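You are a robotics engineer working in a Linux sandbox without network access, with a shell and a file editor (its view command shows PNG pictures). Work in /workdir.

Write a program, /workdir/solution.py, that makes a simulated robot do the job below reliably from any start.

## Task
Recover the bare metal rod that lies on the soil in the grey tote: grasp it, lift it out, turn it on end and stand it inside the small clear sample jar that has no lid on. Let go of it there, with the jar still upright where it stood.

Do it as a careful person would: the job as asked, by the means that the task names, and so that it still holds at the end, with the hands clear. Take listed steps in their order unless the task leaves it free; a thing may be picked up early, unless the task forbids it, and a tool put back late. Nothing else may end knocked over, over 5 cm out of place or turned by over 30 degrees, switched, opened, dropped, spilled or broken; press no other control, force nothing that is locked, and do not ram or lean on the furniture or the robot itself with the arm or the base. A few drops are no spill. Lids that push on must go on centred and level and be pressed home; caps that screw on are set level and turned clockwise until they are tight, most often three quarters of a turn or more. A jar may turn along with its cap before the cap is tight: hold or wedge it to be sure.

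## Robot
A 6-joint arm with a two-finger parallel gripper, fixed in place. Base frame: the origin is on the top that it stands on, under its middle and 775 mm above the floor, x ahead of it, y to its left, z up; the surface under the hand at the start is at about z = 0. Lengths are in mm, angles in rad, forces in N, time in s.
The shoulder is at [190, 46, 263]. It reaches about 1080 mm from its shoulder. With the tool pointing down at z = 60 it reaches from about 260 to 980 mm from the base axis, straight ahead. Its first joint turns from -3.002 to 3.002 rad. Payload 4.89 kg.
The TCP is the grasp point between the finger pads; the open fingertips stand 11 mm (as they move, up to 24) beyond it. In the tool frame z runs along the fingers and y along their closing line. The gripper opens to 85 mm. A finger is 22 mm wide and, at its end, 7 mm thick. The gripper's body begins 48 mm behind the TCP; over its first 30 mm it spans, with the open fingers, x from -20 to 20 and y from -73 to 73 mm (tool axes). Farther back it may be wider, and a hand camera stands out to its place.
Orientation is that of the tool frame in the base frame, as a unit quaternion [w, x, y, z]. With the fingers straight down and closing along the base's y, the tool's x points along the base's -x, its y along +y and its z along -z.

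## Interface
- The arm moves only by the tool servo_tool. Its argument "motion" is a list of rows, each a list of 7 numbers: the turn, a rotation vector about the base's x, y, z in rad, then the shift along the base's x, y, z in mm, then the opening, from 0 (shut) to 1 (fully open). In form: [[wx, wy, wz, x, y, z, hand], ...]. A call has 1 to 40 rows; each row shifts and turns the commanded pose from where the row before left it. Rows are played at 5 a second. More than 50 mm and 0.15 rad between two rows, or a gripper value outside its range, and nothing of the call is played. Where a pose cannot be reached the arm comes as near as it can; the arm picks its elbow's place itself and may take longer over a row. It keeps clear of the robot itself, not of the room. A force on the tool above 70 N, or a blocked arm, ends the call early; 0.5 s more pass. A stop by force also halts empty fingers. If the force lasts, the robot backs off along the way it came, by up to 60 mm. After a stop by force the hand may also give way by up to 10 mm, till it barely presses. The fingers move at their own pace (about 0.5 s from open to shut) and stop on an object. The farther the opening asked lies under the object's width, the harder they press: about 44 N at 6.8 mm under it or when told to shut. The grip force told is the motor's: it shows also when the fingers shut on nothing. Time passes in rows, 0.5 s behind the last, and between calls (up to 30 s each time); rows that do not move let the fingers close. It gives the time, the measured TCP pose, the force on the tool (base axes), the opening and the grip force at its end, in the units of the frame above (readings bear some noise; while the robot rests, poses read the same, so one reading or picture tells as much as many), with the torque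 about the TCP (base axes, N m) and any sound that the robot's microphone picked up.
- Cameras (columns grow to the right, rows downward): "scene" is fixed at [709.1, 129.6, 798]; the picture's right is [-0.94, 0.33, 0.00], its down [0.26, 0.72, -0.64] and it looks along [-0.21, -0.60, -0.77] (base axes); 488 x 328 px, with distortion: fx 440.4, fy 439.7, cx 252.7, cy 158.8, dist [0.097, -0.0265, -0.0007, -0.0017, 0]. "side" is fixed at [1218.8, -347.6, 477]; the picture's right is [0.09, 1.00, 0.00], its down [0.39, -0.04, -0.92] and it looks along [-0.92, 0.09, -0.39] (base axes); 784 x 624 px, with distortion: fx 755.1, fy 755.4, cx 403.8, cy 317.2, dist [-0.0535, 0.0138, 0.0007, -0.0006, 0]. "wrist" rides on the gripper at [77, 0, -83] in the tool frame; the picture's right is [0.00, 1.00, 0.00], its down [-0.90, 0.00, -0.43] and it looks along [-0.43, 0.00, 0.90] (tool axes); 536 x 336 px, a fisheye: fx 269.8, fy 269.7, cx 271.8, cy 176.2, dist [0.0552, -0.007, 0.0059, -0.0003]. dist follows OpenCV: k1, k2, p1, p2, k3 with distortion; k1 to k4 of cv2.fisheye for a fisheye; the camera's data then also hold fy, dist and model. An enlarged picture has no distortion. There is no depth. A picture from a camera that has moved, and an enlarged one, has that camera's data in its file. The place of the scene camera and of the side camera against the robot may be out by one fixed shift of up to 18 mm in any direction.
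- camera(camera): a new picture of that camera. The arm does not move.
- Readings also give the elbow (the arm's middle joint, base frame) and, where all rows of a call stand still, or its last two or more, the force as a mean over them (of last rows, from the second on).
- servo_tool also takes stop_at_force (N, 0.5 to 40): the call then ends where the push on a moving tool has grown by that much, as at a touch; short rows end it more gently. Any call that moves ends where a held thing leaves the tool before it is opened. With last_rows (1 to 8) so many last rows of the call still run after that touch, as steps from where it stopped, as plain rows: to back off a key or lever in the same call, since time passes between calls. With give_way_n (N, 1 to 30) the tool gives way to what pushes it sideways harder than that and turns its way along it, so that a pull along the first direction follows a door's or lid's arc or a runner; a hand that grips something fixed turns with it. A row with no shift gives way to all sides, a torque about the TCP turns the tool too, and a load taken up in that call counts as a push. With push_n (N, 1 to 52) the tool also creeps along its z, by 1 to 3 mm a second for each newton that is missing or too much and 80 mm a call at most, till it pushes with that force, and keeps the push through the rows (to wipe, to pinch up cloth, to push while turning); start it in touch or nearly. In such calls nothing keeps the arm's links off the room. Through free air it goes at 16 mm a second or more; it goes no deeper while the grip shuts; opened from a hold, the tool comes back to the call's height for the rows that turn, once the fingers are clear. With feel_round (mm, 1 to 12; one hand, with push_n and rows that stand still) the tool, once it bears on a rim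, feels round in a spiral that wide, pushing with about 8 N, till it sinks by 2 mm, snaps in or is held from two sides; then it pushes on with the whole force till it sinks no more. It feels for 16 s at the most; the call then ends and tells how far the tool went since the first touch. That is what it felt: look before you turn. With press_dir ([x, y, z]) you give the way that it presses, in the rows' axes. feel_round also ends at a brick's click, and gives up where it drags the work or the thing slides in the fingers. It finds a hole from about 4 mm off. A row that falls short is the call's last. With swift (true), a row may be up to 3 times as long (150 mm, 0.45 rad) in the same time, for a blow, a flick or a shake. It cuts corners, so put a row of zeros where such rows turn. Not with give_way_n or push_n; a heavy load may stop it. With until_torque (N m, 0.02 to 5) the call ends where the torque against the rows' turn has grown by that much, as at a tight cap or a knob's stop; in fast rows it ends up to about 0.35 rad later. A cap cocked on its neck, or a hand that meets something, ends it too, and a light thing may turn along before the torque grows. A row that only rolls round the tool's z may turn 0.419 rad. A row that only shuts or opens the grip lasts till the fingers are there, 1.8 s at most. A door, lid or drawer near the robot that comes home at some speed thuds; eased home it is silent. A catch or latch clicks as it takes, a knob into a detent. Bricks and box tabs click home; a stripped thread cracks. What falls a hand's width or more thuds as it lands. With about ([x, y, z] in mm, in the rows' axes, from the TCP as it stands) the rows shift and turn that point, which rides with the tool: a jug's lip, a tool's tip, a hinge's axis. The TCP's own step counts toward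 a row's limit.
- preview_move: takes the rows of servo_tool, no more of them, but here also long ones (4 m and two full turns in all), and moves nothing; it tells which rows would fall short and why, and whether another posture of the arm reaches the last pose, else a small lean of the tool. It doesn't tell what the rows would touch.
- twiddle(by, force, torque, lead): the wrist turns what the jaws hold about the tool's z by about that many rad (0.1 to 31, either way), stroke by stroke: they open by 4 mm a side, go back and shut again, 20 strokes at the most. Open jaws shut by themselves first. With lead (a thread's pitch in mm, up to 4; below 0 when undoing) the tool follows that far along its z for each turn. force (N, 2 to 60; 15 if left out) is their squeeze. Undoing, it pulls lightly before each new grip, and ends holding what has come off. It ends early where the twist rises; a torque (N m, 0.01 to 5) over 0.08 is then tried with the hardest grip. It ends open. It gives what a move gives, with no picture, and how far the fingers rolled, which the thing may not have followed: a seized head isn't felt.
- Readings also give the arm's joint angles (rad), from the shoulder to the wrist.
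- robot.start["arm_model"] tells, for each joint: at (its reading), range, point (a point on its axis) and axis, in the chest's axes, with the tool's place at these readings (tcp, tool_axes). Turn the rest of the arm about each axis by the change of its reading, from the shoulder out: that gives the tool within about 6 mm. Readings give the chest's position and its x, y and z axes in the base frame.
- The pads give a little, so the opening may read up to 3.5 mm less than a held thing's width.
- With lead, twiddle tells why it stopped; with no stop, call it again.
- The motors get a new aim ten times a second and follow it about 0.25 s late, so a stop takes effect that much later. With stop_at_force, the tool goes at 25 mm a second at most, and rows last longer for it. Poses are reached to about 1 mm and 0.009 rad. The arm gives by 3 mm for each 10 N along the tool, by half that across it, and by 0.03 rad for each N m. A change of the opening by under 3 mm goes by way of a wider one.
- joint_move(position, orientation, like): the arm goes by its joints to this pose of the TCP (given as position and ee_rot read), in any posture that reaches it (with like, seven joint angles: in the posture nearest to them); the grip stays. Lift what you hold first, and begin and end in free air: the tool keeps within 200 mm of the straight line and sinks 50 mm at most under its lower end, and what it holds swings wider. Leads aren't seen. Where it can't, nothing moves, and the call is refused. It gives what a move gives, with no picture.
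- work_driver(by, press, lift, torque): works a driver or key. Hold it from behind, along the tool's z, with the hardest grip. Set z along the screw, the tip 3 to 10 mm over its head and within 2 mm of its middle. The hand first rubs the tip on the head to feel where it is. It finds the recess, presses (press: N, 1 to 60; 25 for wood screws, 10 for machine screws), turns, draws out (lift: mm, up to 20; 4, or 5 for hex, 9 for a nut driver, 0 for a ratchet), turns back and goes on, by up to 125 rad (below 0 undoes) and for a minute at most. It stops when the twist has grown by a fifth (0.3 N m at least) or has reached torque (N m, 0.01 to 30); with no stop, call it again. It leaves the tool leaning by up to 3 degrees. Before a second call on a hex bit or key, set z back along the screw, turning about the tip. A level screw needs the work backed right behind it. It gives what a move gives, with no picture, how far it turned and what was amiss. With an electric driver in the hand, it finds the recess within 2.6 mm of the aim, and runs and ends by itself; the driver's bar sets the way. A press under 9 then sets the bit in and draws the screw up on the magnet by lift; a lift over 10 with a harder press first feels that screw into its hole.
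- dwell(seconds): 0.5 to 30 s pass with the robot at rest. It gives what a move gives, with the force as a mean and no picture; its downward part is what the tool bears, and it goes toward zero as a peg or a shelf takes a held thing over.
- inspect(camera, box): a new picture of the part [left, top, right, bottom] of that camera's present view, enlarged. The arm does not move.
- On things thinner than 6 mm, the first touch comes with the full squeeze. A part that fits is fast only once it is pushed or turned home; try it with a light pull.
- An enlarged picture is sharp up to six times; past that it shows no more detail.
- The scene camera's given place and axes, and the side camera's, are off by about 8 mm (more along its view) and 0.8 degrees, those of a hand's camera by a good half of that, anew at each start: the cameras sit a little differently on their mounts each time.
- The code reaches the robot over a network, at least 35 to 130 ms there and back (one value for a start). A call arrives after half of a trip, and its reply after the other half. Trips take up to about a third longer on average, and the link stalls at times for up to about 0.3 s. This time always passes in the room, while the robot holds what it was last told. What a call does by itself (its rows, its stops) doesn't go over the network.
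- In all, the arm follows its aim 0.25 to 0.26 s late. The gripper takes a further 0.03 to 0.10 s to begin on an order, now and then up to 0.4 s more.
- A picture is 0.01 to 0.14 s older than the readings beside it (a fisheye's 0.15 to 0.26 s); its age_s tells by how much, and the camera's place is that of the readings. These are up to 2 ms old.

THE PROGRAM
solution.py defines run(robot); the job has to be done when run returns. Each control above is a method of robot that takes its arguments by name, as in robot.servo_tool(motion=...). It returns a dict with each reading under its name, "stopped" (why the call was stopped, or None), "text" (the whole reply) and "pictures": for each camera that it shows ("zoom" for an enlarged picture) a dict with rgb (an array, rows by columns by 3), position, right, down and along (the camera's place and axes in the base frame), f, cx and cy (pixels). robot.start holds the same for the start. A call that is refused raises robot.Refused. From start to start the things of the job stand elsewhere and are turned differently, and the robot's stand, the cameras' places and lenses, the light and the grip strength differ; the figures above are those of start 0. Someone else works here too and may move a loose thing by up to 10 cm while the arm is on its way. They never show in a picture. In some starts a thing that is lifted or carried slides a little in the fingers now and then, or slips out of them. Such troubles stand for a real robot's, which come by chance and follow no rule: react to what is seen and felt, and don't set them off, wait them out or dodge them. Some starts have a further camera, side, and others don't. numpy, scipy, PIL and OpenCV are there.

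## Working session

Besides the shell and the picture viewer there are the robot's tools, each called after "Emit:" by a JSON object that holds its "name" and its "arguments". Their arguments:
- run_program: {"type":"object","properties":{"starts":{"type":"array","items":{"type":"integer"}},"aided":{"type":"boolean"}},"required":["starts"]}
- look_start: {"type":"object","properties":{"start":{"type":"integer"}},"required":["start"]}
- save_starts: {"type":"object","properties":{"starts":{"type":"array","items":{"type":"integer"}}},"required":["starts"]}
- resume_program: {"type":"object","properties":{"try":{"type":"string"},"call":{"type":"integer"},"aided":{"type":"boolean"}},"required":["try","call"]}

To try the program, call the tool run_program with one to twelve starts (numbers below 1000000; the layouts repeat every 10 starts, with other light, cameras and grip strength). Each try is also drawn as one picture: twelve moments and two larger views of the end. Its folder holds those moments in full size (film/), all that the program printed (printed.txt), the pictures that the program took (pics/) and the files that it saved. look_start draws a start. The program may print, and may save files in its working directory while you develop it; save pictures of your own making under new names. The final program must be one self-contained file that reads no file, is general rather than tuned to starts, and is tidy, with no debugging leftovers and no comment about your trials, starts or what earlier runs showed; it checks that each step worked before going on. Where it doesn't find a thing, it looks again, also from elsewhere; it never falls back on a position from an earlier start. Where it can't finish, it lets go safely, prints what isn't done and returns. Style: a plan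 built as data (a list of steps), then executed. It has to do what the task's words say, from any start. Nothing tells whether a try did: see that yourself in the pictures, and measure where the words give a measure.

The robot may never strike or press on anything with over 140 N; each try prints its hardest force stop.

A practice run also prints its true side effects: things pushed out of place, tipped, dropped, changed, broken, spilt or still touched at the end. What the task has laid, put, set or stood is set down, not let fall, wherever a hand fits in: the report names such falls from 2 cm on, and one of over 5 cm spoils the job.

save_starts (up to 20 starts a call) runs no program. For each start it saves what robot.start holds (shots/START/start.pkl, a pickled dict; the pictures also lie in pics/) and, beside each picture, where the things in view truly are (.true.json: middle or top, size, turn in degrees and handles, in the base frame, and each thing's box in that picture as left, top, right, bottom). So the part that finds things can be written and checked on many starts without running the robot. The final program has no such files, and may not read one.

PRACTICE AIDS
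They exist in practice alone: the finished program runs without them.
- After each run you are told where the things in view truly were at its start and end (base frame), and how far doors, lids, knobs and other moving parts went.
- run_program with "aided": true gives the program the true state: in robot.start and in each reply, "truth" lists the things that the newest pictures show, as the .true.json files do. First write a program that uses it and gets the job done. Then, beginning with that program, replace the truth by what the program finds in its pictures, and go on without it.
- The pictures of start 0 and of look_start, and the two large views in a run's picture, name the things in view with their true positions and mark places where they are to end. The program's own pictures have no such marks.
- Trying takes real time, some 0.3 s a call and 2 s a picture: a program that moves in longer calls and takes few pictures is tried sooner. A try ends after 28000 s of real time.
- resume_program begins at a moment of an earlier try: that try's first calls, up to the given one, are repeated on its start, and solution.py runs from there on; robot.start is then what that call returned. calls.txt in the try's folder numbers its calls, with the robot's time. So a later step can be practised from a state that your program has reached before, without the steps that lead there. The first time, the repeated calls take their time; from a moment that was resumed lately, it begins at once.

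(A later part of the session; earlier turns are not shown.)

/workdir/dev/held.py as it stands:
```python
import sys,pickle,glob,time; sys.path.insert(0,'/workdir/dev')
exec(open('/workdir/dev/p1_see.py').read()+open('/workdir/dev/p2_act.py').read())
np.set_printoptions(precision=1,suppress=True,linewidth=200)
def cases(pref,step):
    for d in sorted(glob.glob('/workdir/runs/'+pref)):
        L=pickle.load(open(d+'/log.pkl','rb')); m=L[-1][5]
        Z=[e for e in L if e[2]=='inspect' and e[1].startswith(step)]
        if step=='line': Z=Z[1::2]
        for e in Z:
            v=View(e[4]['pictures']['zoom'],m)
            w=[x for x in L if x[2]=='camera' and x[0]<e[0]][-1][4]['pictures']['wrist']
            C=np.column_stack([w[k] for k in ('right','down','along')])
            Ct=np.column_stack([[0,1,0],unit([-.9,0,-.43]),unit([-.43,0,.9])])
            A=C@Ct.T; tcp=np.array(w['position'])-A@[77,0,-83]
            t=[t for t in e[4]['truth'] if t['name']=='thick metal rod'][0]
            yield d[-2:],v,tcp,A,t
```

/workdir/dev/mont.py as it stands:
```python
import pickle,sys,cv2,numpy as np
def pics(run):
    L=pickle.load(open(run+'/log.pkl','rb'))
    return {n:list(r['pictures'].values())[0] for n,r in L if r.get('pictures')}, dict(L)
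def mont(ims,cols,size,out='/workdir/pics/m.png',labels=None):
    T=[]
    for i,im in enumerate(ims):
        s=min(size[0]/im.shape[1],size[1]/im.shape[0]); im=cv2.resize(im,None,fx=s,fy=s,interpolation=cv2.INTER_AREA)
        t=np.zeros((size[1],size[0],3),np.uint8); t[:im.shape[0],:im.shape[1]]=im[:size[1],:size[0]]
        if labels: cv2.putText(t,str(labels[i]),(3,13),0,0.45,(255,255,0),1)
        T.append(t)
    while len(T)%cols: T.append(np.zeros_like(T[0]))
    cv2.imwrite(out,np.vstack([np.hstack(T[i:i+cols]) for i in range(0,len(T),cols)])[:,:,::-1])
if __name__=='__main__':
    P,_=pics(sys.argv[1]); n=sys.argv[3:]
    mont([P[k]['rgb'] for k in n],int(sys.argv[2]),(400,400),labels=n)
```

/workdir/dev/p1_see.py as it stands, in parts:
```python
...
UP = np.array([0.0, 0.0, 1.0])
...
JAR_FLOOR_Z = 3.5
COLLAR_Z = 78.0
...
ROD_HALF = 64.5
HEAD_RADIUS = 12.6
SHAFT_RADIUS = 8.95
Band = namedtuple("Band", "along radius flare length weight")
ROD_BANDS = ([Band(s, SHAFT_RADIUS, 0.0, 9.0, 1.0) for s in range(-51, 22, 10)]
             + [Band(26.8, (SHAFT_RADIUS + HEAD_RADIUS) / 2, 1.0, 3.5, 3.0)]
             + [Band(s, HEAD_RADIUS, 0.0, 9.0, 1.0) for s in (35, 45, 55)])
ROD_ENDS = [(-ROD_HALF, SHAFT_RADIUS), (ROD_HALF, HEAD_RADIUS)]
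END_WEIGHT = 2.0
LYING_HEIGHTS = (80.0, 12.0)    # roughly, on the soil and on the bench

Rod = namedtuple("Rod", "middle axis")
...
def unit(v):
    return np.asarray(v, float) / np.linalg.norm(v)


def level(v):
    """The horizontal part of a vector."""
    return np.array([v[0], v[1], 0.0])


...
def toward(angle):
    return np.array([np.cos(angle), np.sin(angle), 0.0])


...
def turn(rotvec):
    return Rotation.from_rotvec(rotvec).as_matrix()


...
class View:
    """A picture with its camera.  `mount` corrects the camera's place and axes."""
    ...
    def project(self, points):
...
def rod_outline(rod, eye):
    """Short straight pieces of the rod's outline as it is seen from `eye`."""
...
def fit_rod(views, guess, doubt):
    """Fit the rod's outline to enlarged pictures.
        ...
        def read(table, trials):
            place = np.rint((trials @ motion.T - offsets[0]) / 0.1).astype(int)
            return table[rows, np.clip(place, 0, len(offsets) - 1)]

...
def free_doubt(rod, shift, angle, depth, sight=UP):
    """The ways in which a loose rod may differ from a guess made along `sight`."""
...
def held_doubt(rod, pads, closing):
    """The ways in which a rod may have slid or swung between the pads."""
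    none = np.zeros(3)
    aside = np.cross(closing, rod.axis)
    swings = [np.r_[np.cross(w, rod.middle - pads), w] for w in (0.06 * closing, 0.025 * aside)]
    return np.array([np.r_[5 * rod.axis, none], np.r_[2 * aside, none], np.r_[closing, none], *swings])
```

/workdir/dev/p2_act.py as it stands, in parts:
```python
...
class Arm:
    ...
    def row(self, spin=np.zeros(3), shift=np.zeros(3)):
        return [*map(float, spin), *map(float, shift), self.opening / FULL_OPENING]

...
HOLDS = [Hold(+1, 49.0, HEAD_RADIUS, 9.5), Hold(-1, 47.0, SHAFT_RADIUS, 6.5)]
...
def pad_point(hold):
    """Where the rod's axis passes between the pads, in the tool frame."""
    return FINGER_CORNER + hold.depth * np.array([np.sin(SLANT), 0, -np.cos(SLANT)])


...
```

```bash
cd /workdir; cat > dev/t.py <<'E'
exec(open('dev/held.py').read())
B=list(ROD_BANDS); ims=[]
for n,v,tcp,A,t in cases('00[67]*','line'):
    pads=tcp+A@pad_point(HOLDS[0]); cl=A[:,1]; c=np.array(t['centre']); g=Rod(c,unit(pads-c)); o=''
    f=unit(level(A[:,2]))
    for w,ew in((0,1),(3,2)):
        ROD_BANDS[8]=B[8]._replace(weight=w); END_WEIGHT=ew
        r,q=fit_rod([v],g,held_doubt(g,pads,cl)); e=r.middle-c
        o+=f' | fwd {e@f:5.1f} z {e[2]:5.1f} tilt {np.degrees(r.axis@f):5.1f} q {q[0]:.2f}'
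    print(n,'true tilt',t['tilt'],o)
E
python3 dev/t.py
```

```text
20 true tilt 1  | fwd   0.4 z   0.9 tilt  -1.3 q 0.87 | fwd   1.1 z   1.2 tilt  -0.2 q 0.77
20 true tilt 1  | fwd   1.1 z   0.6 tilt  -0.2 q 0.90 | fwd   1.4 z   0.7 tilt   0.4 q 0.81
21 true tilt 1  | fwd   0.9 z   0.4 tilt   0.7 q 0.99 | fwd   1.0 z   0.8 tilt   1.1 q 0.96
21 true tilt 1  | fwd   0.8 z   1.0 tilt   1.2 q 1.01 | fwd   1.1 z   1.3 tilt   1.8 q 0.99
22 true tilt 0  | fwd   2.0 z   0.6 tilt   0.3 q 0.92 | fwd   2.4 z   0.9 tilt   1.0 q 0.85
22 true tilt 0  | fwd   1.3 z   0.1 tilt   0.2 q 1.00 | fwd   1.9 z   0.4 tilt   1.3 q 0.93
23 true tilt 1  | fwd   1.8 z  -1.2 tilt   1.1 q 0.83 | fwd   2.0 z   0.4 tilt   2.8 q 0.76
23 true tilt 1  | fwd   1.8 z  -0.7 tilt   1.0 q 0.77 | fwd   1.8 z   0.8 tilt   2.5 q 0.69
24 true tilt 5  | fwd   0.4 z   0.2 tilt  -3.9 q 1.02 | fwd   0.5 z   0.5 tilt  -3.6 q 1.05
24 true tilt 1  | fwd   0.3 z   0.7 tilt  -1.0 q 1.00 | fwd   0.4 z   1.0 tilt  -0.5 q 1.01
25 true tilt 0  | fwd   0.0 z   0.8 tilt   0.6 q 0.99 | fwd   0.3 z   1.0 tilt   1.1 q 0.89
25 true tilt 0  | fwd  -0.5 z   1.0 tilt  -0.4 q 0.97 | fwd  -0.1 z   1.2 tilt   0.1 q 0.92
26 true tilt 2  | fwd   1.2 z   0.4 tilt  -0.9 q 0.80 | fwd   1.4 z   0.4 tilt  -0.8 q 0.81
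26 true tilt 2  | fwd  -0.1 z   0.5 tilt   0.6 q 0.73 | fwd   2.4 z   0.7 tilt  -0.3 q 0.62
27 true tilt 0  | fwd   1.5 z  -0.2 tilt   0.3 q 0.98 | fwd   2.2 z  -0.2 tilt   0.9 q 0.93
27 true tilt 0  | fwd   1.0 z  -0.5 tilt   0.2 q 1.00 | fwd   2.0 z  -0.5 tilt   1.1 q 0.98
28 true tilt 0  | fwd   1.7 z   1.1 tilt  -0.1 q 0.90 | fwd   2.8 z   1.0 tilt   0.8 q 0.89
28 true tilt 0  | fwd   1.5 z   1.0 tilt  -0.3 q 1.03 | fwd   2.5 z   1.0 tilt   0.7 q 1.03
29 true tilt 4  | fwd   0.3 z   0.8 tilt  -4.4 q 1.03 | fwd   1.2 z   1.0 tilt  -3.4 q 0.99
29 true tilt 0  | fwd   0.9 z  -0.5 tilt  -0.4 q 0.95 | fwd   0.3 z   1.7 tilt   0.7 q 0.89
30 true tilt 0  | fwd  -0.6 z  -0.1 tilt  -0.7 q 0.85 | fwd  -0.1 z   0.3 tilt   0.1 q 0.80
30 true tilt 1  | fwd   0.0 z  -0.5 tilt  -0.0 q 0.86 | fwd   0.3 z   0.8 tilt   1.6 q 0.79
31 true tilt 1  | fwd   1.9 z  -0.7 tilt  -0.9 q 0.98 | fwd   2.2 z  -0.4 tilt  -0.3 q 0.96
31 true tilt 0  | fwd   1.3 z  -0.2 tilt   0.0 q 0.94 | fwd   1.8 z  -0.0 tilt   0.7 q 0.94
32 true tilt 0  | fwd   0.9 z   0.1 tilt   0.4 q 0.94 | fwd   1.3 z   0.2 tilt   1.1 q 0.90
32 true tilt 0  | fwd   0.6 z   0.4 tilt   1.3 q 0.86 | fwd   0.6 z   0.5 tilt   1.3 q 0.81
33 true tilt 1  | fwd   0.4 z  -0.3 tilt  -1.4 q 0.98 | fwd   0.9 z  -0.1 tilt  -0.7 q 0.92
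33 true tilt 0  | fwd   0.5 z   0.2 tilt   0.2 q 0.92 | fwd   1.0 z   0.3 tilt   0.8 q 0.89
34 true tilt 1  | fwd   0.8 z   0.1 tilt  -0.7 q 1.03 | fwd   1.6 z   0.2 tilt   0.1 q 1.02
34 true tilt 1  | fwd   0.9 z   0.3 tilt  -0.4 q 1.07 | fwd   1.2 z   0.4 tilt   0.1 q 1.05
35 true tilt 1  | fwd   0.2 z   0.4 tilt  -1.3 q 0.83 | fwd   1.2 z   0.7 tilt  -0.0 q 0.79
35 true tilt 1  | fwd   1.3 z   0.2 tilt  -0.6 q 0.87 | fwd   2.1 z   0.5 tilt   0.5 q 0.88
36 true tilt 0  | fwd   1.3 z   0.1 tilt  -0.2 q 0.98 | fwd  -0.1 z   0.1 tilt  -1.7 q 0.93
36 true tilt 1  | fwd  -1.2 z  -0.7 tilt   2.9 q 0.87 | fwd   1.0 z  -0.1 tilt   0.2 q 0.83
36 true tilt 3  | fwd   1.0 z  -0.9 tilt  -2.9 q 1.08 | fwd   0.9 z  -0.8 tilt  -2.8 q 1.09
36 true tilt 1  | fwd   1.1 z  -0.6 tilt  -0.7 q 0.92 | fwd   1.6 z  -0.6 tilt  -0.0 q 0.84
37 true tilt 1  | fwd   0.4 z   0.9 tilt  -0.7 q 0.95 | fwd   1.2 z   1.0 tilt   0.1 q 0.93
37 true tilt 0  | fwd   0.5 z   1.5 tilt  -0.2 q 0.96 | fwd   1.2 z   1.8 tilt   0.9 q 0.92
38 true tilt 1  | fwd  -1.5 z -11.1 tilt   3.1 q 0.90 | fwd  -5.5 z  -0.8 tilt   7.7 q 0.75
38 true tilt 0  | fwd   1.0 z   0.5 tilt   0.6 q 0.90 | fwd   0.8 z   0.7 tilt   0.7 q 0.77
39 true tilt 0  | fwd   0.5 z  -0.9 tilt   0.2 q 0.95 | fwd   1.7 z  -0.8 tilt   1.5 q 0.91
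39 true tilt 1  | fwd   1.8 z  -0.9 tilt   0.9 q 0.92 | fwd   1.9 z  -0.8 tilt   1.2 q 0.89
40 true tilt 0  | fwd   0.4 z   1.0 tilt  -0.1 q 0.82 | fwd   0.9 z   1.2 tilt   0.6 q 0.79
40 true tilt 0  | fwd   0.7 z   0.6 tilt   0.2 q 0.85 | fwd   1.1 z   0.7 tilt   0.6 q 0.78
41 true tilt 1  | fwd   2.7 z  -3.2 tilt  -0.7 q 0.89 | fwd   2.1 z  -0.2 tilt   1.5 q 0.90
41 true tilt 2  | fwd   2.3 z  -1.1 tilt   1.8 q 0.95 | fwd   2.8 z  -0.9 tilt   2.4 q 0.94
```

```bash
cd /workdir; cat >> dev/held.py <<'E'
def draw(v,rod,im=None,col=(0,255,0)):
    im=(v.picture['rgb'].astype(np.float32)/255)**0.6*255 if im is None else im
    im=np.ascontiguousarray(im.astype(np.uint8))
    for p in rod_outline(rod,v.origin):
        a=(v.project(p.point+np.outer([-.3,.3],p.tangent)*p.length)*8).astype(int)
        cv2.line(im,tuple(a[0].tolist()),tuple(a[1].tolist()),col,1,cv2.LINE_AA,3)
    return im
E
cat > dev/t.py <<'E'
exec(open('dev/held.py').read())
from mont import mont
ims=[]
for n,v,tcp,A,t in cases('00[67]*','line'):
    if n not in('38','41','26'): continue
    pads=tcp+A@pad_point(HOLDS[0]); cl=A[:,1]; c=np.array(t['centre']); g=Rod(c,unit(pads-c))
    r,q=fit_rod([v],g,held_doubt(g,pads,cl)); ims.append(draw(v,r))
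mont(ims,3,(536,536))
E
python3 dev/t.py;  sed -n '/== line/,/== let go/p' runs/007_start38/trace.txt | grep -E 'truth|fit_rod' | cut -c1-110
```

```text
      truth [([530.0, -422.0, 185.0], 9.0, 1), ([559.0, -434.0, 47.0], -17.0, 0)]
       fit_rod [ 529.6 -422.7  185.1] ax [ -0.5  -0.4 100. ] q [93.]
      truth [([558.0, -433.0, 168.0], 9.0, 0), ([559.0, -434.0, 47.0], -17.0, 0)]
       fit_rod [ 558.4 -433.6  168.5] ax [  0.5  -0.8 100. ] q [88.]
      truth [([558.0, -436.0, 69.0], 9.0, 0), ([559.0, -434.0, 47.0], -17.0, 0)]
```

View /workdir/pics/m.png

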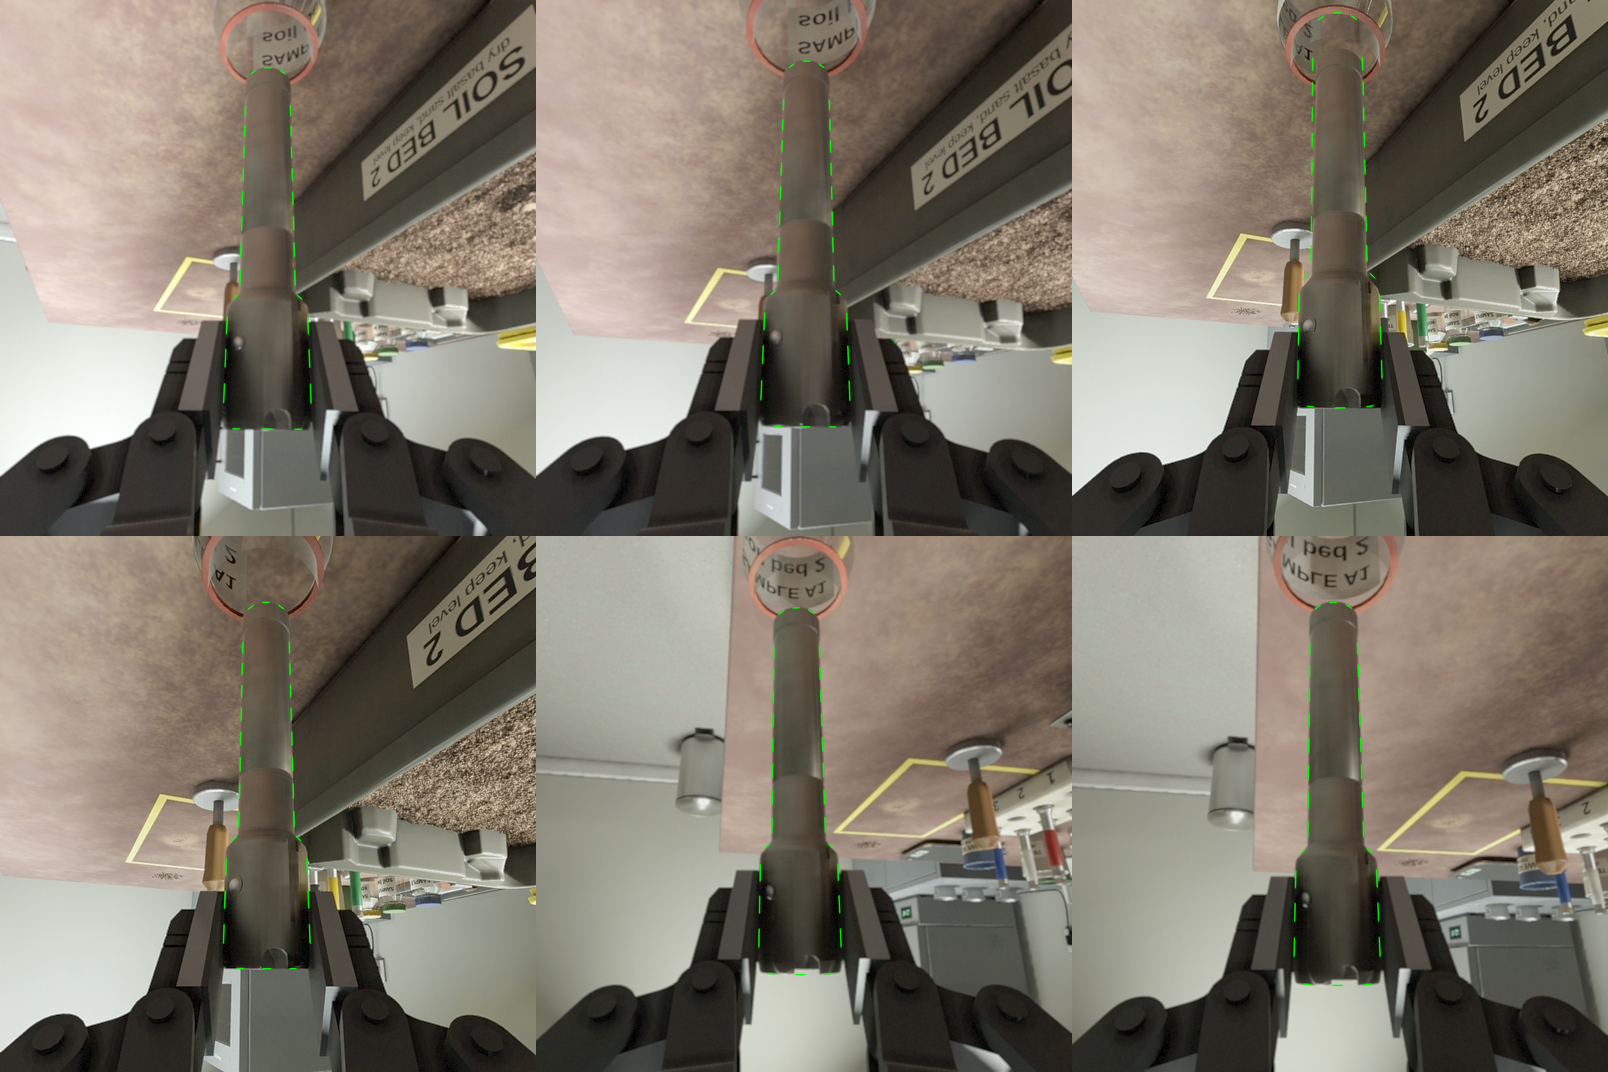

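```bash
cd /workdir; cat > dev/t.py <<'E'
exec(open('dev/held.py').read())
C=list(cases('00[67]*','line'))
def doubt2(rod,pads,closing,sw=0.06,sl=5):
    none = np.zeros(3); aside = np.cross(closing, rod.axis)
    swings = [np.r_[np.cross(w, rod.middle - pads), w] for w in (sw * closing, 0.025 * aside)]
    return np.array([np.r_[sl * rod.axis, none], np.r_[2 * aside, none], np.r_[closing, none], *swings])
def test(name,starts=(0,),sw0=0.06,sl0=5):
    R=[];t0=time.time()
    for n,v,tcp,A,t in C[::1]:
        pads=tcp+A@pad_point(HOLDS[0]); cl=A[:,1]; c=np.array(t['centre']); ax0=unit(pads-c); row=[]
        for sw,sl in ((0,0),(0.1,0),(-0.1,0),(0,9)):
            F=[]
            for d in starts:
                S=turn((sw+d)*cl); ax=S@ax0; g=Rod(pads+S@(c-pads)+sl*ax,ax)
                F.append(fit_rod([v],g,doubt2(g,pads,cl,sw0,sl0)))
            r,q=max(F,key=lambda f:f[1][0]); e=r.middle-c; f=unit(level(A[:,2]))
            row.append((e@f,e[2],q[0],(e-64.5*(r.axis-UP))@f if t['tilt']<=1 else 0))
        R.append(row)
    R=np.array(R); e=np.abs(R[:,:,0]); e2=np.abs(R[:,:,3])
    print(name,'mean',R[:,0].mean(0),'mid max',e.max(0),'foot max',e2.max(0),'foot>3.5',(e2>3.5).sum(0),'zmax',np.abs(R[:,:,1]).max(0),'qmin',R[:,:,2].min().round(2),f'{(time.time()-t0)/len(C)/4:.2f}s',flush=True)
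B=list(ROD_BANDS)
for w,ew in((0,1),(2,1),(2,1.5)):
    ROD_BANDS[8]=B[8]._replace(weight=w,along=26.5); END_WEIGHT=ew
    test((w,ew))
    test((w,ew,'multi'),(0,-.09,.09),0.03)
E
python3 dev/t.py
```

```text
(0, 1) mean [ 0.8 -0.2  0.9  0.6] mid max [2.7 2.7 2.8 2.3] foot max [5.  5.6 3.5 2.9] foot>3.5 [3 4 0 0] zmax [11.1 10.6  3.8  1.6] qmin 0.71 0.16s
(0, 1, 'multi') mean [0.7 0.1 0.9 0.9] mid max [2.7 2.7 3.2 2.3] foot max [4.1 5.3 5.9 3.3] foot>3.5 [1 2 6 0] zmax [ 1.7 10.9  4.3  1.5] qmin 0.72 0.41s
(2, 1) mean [1.4 0.5 0.9 0.4] mid max [3.1 2.9 3.  3.2] foot max [2.7 5.2 5.7 3.1] foot>3.5 [0 2 2 0] zmax [1.8 8.9 6.3 2.7] qmin 0.6 0.14s
(2, 1, 'multi') mean [1.4 0.4 0.9 0.5] mid max [3.4 3.3 2.8 4.3] foot max [3.  4.7 4.7 3.1] foot>3.5 [0 1 3 0] zmax [2.9 1.8 6.2 3.3] qmin 0.62 0.45s
(2, 1.5) mean [1.4 0.5 0.9 0.4] mid max [3.2 2.9 2.8 3.2] foot max [2.3 7.1 2.4 3.8] foot>3.5 [0 4 0 1] zmax [1.7 9.  2.1 4.9] qmin 0.6 0.15s
(2, 1.5, 'multi') mean [1.4 0.4 0.9 0.5] mid max [3.3 3.  3.1 3.9] foot max [2.6 4.5 4.4 3.7] foot>3.5 [0 2 1 1] zmax [2.9 1.8 2.8 3.1] qmin 0.62 0.45s
```

```bash
cd /workdir; cp dev/p2_act.py dev/p2_act.v1; python3 - <<'E'
s=open('dev/p1_see.py').read()
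s=s.replace("Band(26.8, (SHAFT_RADIUS + HEAD_RADIUS) / 2, 1.0, 3.5, 3.0)","Band(26.5, (SHAFT_RADIUS + HEAD_RADIUS) / 2, 1.0, 3.5, 2.0)").replace("END_WEIGHT = 2.0","END_WEIGHT = 1.5")
s=s.replace("LYING_HEIGHTS = (80.0, 12.0)    # roughly, on the soil and on the bench\n","ON_SOIL_Z, ON_BENCH_Z = 80.0, 12.0      # rough heights of the lying rod, for spotting it\n")
s=s.replace("(0.06 * closing, 0.025 * aside)","(0.03 * closing, 0.025 * aside)")
s+='''

def fit_held_rod(view, guess, pads, closing):
    """Fit the held rod from several swings about the pads; a small swing is preferred."""
    fits = []
    for swing in (0.0, -0.09, 0.09, -0.2, 0.2, -0.35, 0.35):
        spin = turn(swing * closing)
        trial = Rod(pads + spin @ (guess.middle - pads), spin @ guess.axis)
        fits.append(fit_rod([view], trial, held_doubt(trial, pads, closing)))
    rod, clarity = max(fits, key=lambda fit: fit[1][0] - 0.3 * np.linalg.norm(fit[0].axis - guess.axis))
    return rod, clarity[0]


def standing_clarity(view, collar, top_end):
    """How clearly a rod shows that stands in the jar, upright or leaning on its mouth."""
    middle = collar + (JAR_FLOOR_Z + ROD_HALF - COLLAR_Z) * UP
    doubt = np.diag([5, 5, 1, 0.08, 0.08, 0])[:5]
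    leans = [np.zeros(3)] + [0.25 * toward(a) for a in np.arange(6) * np.pi / 3]
    return max(fit_rod([view], Rod(middle, top_end * unit(UP + lean)), doubt)[1][0] for lean in leans)
'''
open('dev/p1_see.py','w').write(s)
E
cat > dev/t.py <<'E'
exec(open('dev/held.py').read())
R=[];t0=time.time()
for n,v,tcp,A,t in cases('00[67]*','line'):
    pads=tcp+A@pad_point(HOLDS[0]); cl=A[:,1]; c=np.array(t['centre']); ax0=unit(pads-c); row=[]
    for sw,sl in ((0,0),(0.1,0),(-0.3,0),(0.3,0),(0,12)):
        S=turn(sw*cl); ax=S@ax0; g=Rod(pads+S@(c-pads)+sl*ax,ax)
        r,q=fit_held_rod(v,g,pads,cl); e=r.middle-c; f=unit(level(A[:,2]))
        row.append((e@f,e[2],q,(e-64.5*(r.axis-UP))@f if t['tilt']<=1 else 0))
    R.append(row)
R=np.array(R); e=np.abs(R[:,:,0]); e2=np.abs(R[:,:,3])
print('mean',R[:,0].mean(0),'mid max',e.max(0),'foot max',e2.max(0),'foot>3.5',(e2>3.5).sum(0),'zmax',np.abs(R[:,:,1]).max(0),'qmin',R[:,:,2].min(0)*100,(time.time()-t0)/R[...,0].size)
T=[];F=[];F0=[]
for d in sorted(glob.glob('runs/00[67]*')):
    L=pickle.load(open(d+'/log.pkl','rb')); m=L[-1][5]
    jar=np.array([t['centre'] for e in L for t in e[4].get('truth',[]) if t['name']=='sample jar'][0]); jar[2]=78
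    z=[e for e in L if e[2]=='inspect' and e[1].split()[0] in('calibrate',)]
    F.append(standing_clarity(View(z[-1][4]['pictures']['zoom'],m),jar,1))
    T.append(standing_clarity(View(L[-1][4]['pictures']['zoom'],m),jar,1))
print('standing',np.sort(T)*100,'empty',np.sort(F)*100)
E
python3 dev/t.py &
cat > dev/t2.py <<'E'
exec(open('dev/held.py').read())
rng=np.random.default_rng(0)
T=[];F=[];FL=[];OFF=[]
for d in sorted(glob.glob('runs/00[67]*')):
    L=pickle.load(open(d+'/log.pkl','rb')); m=L[-1][5]
    c=np.array([t['centre'] for e in L for t in e[4].get('truth',[]) if t['name']=='thick metal rod'][0])
    Z=[View(e[4]['pictures']['zoom'],m) for e in L if e[2]=='inspect' and e[3]['camera']=='wrist' and e[1] in('find the rod','measure the rod')]
    g=Rod(c,unit([.367,-.929,.04])); ac=unit(np.cross(UP,g.axis))
    r,q=fit_rod(Z,g,free_doubt(g,3,.08,8)); T.append(q)
    FL.append(fit_rod(Z,Rod(c,-g.axis),free_doubt(g,3,.08,8))[1].min())
    OFF.append([max(fit_rod([v],Rod(c+o*ac+a*g.axis,g.axis),free_doubt(g,.5,.01,1))[1][0] for v in Z[1:]) for o,a in((5,0),(10,0),(-18,0),(30,0),(0,6),(0,15),(0,30))])
    W=[View(e[4]['pictures']['wrist'],m) for e in L if e[2]=='camera' and e[3]['camera']=='wrist' and e[1] in('find the rod',)]
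print('true',np.min(T,0)*100,np.median(T,0)*100,'flipped max',max(FL),'off max',np.max(OFF,0)*100,'off med',np.median(OFF,0)*100)
E
python3 dev/t2.py; wait
```

```text
true [ 88.1 104.8  92.1] [112.1 126.2 116.7] flipped max 0.6319448 off max [142.4  24.8  28.6  30.  122.8  80.8  53.5] off med [120.7  19.   23.6  15.5  83.1  69.5  46.9]
mean [1.3 0.4 0.9 0.5] mid max [3.3 3.  3.1 2.8 3.2] foot max [ 2.6  4.5  4.2 15.   4.9] foot>3.5 [0 2 1 2 2] zmax [2.9 2.8 2.8 1.7 4.9] qmin [62.1 61.6 62.4 61.6 66.3] 1.380398420665575
standing [71.5 75.3 80.7 81.1 81.7 81.9 82.5 83.  83.7 84.9 85.1 88.9 89.4 90.5 90.6 91.4 91.7 94.5 94.9 95.3 95.7 99.7] empty [25.4 26.2 27.3 29.1 29.1 29.2 30.  30.4 30.8 33.  33.2 34.  35.  35.2 35.4 36.6 36.9 37.1 38.3 40.3 40.9 44.5]
```

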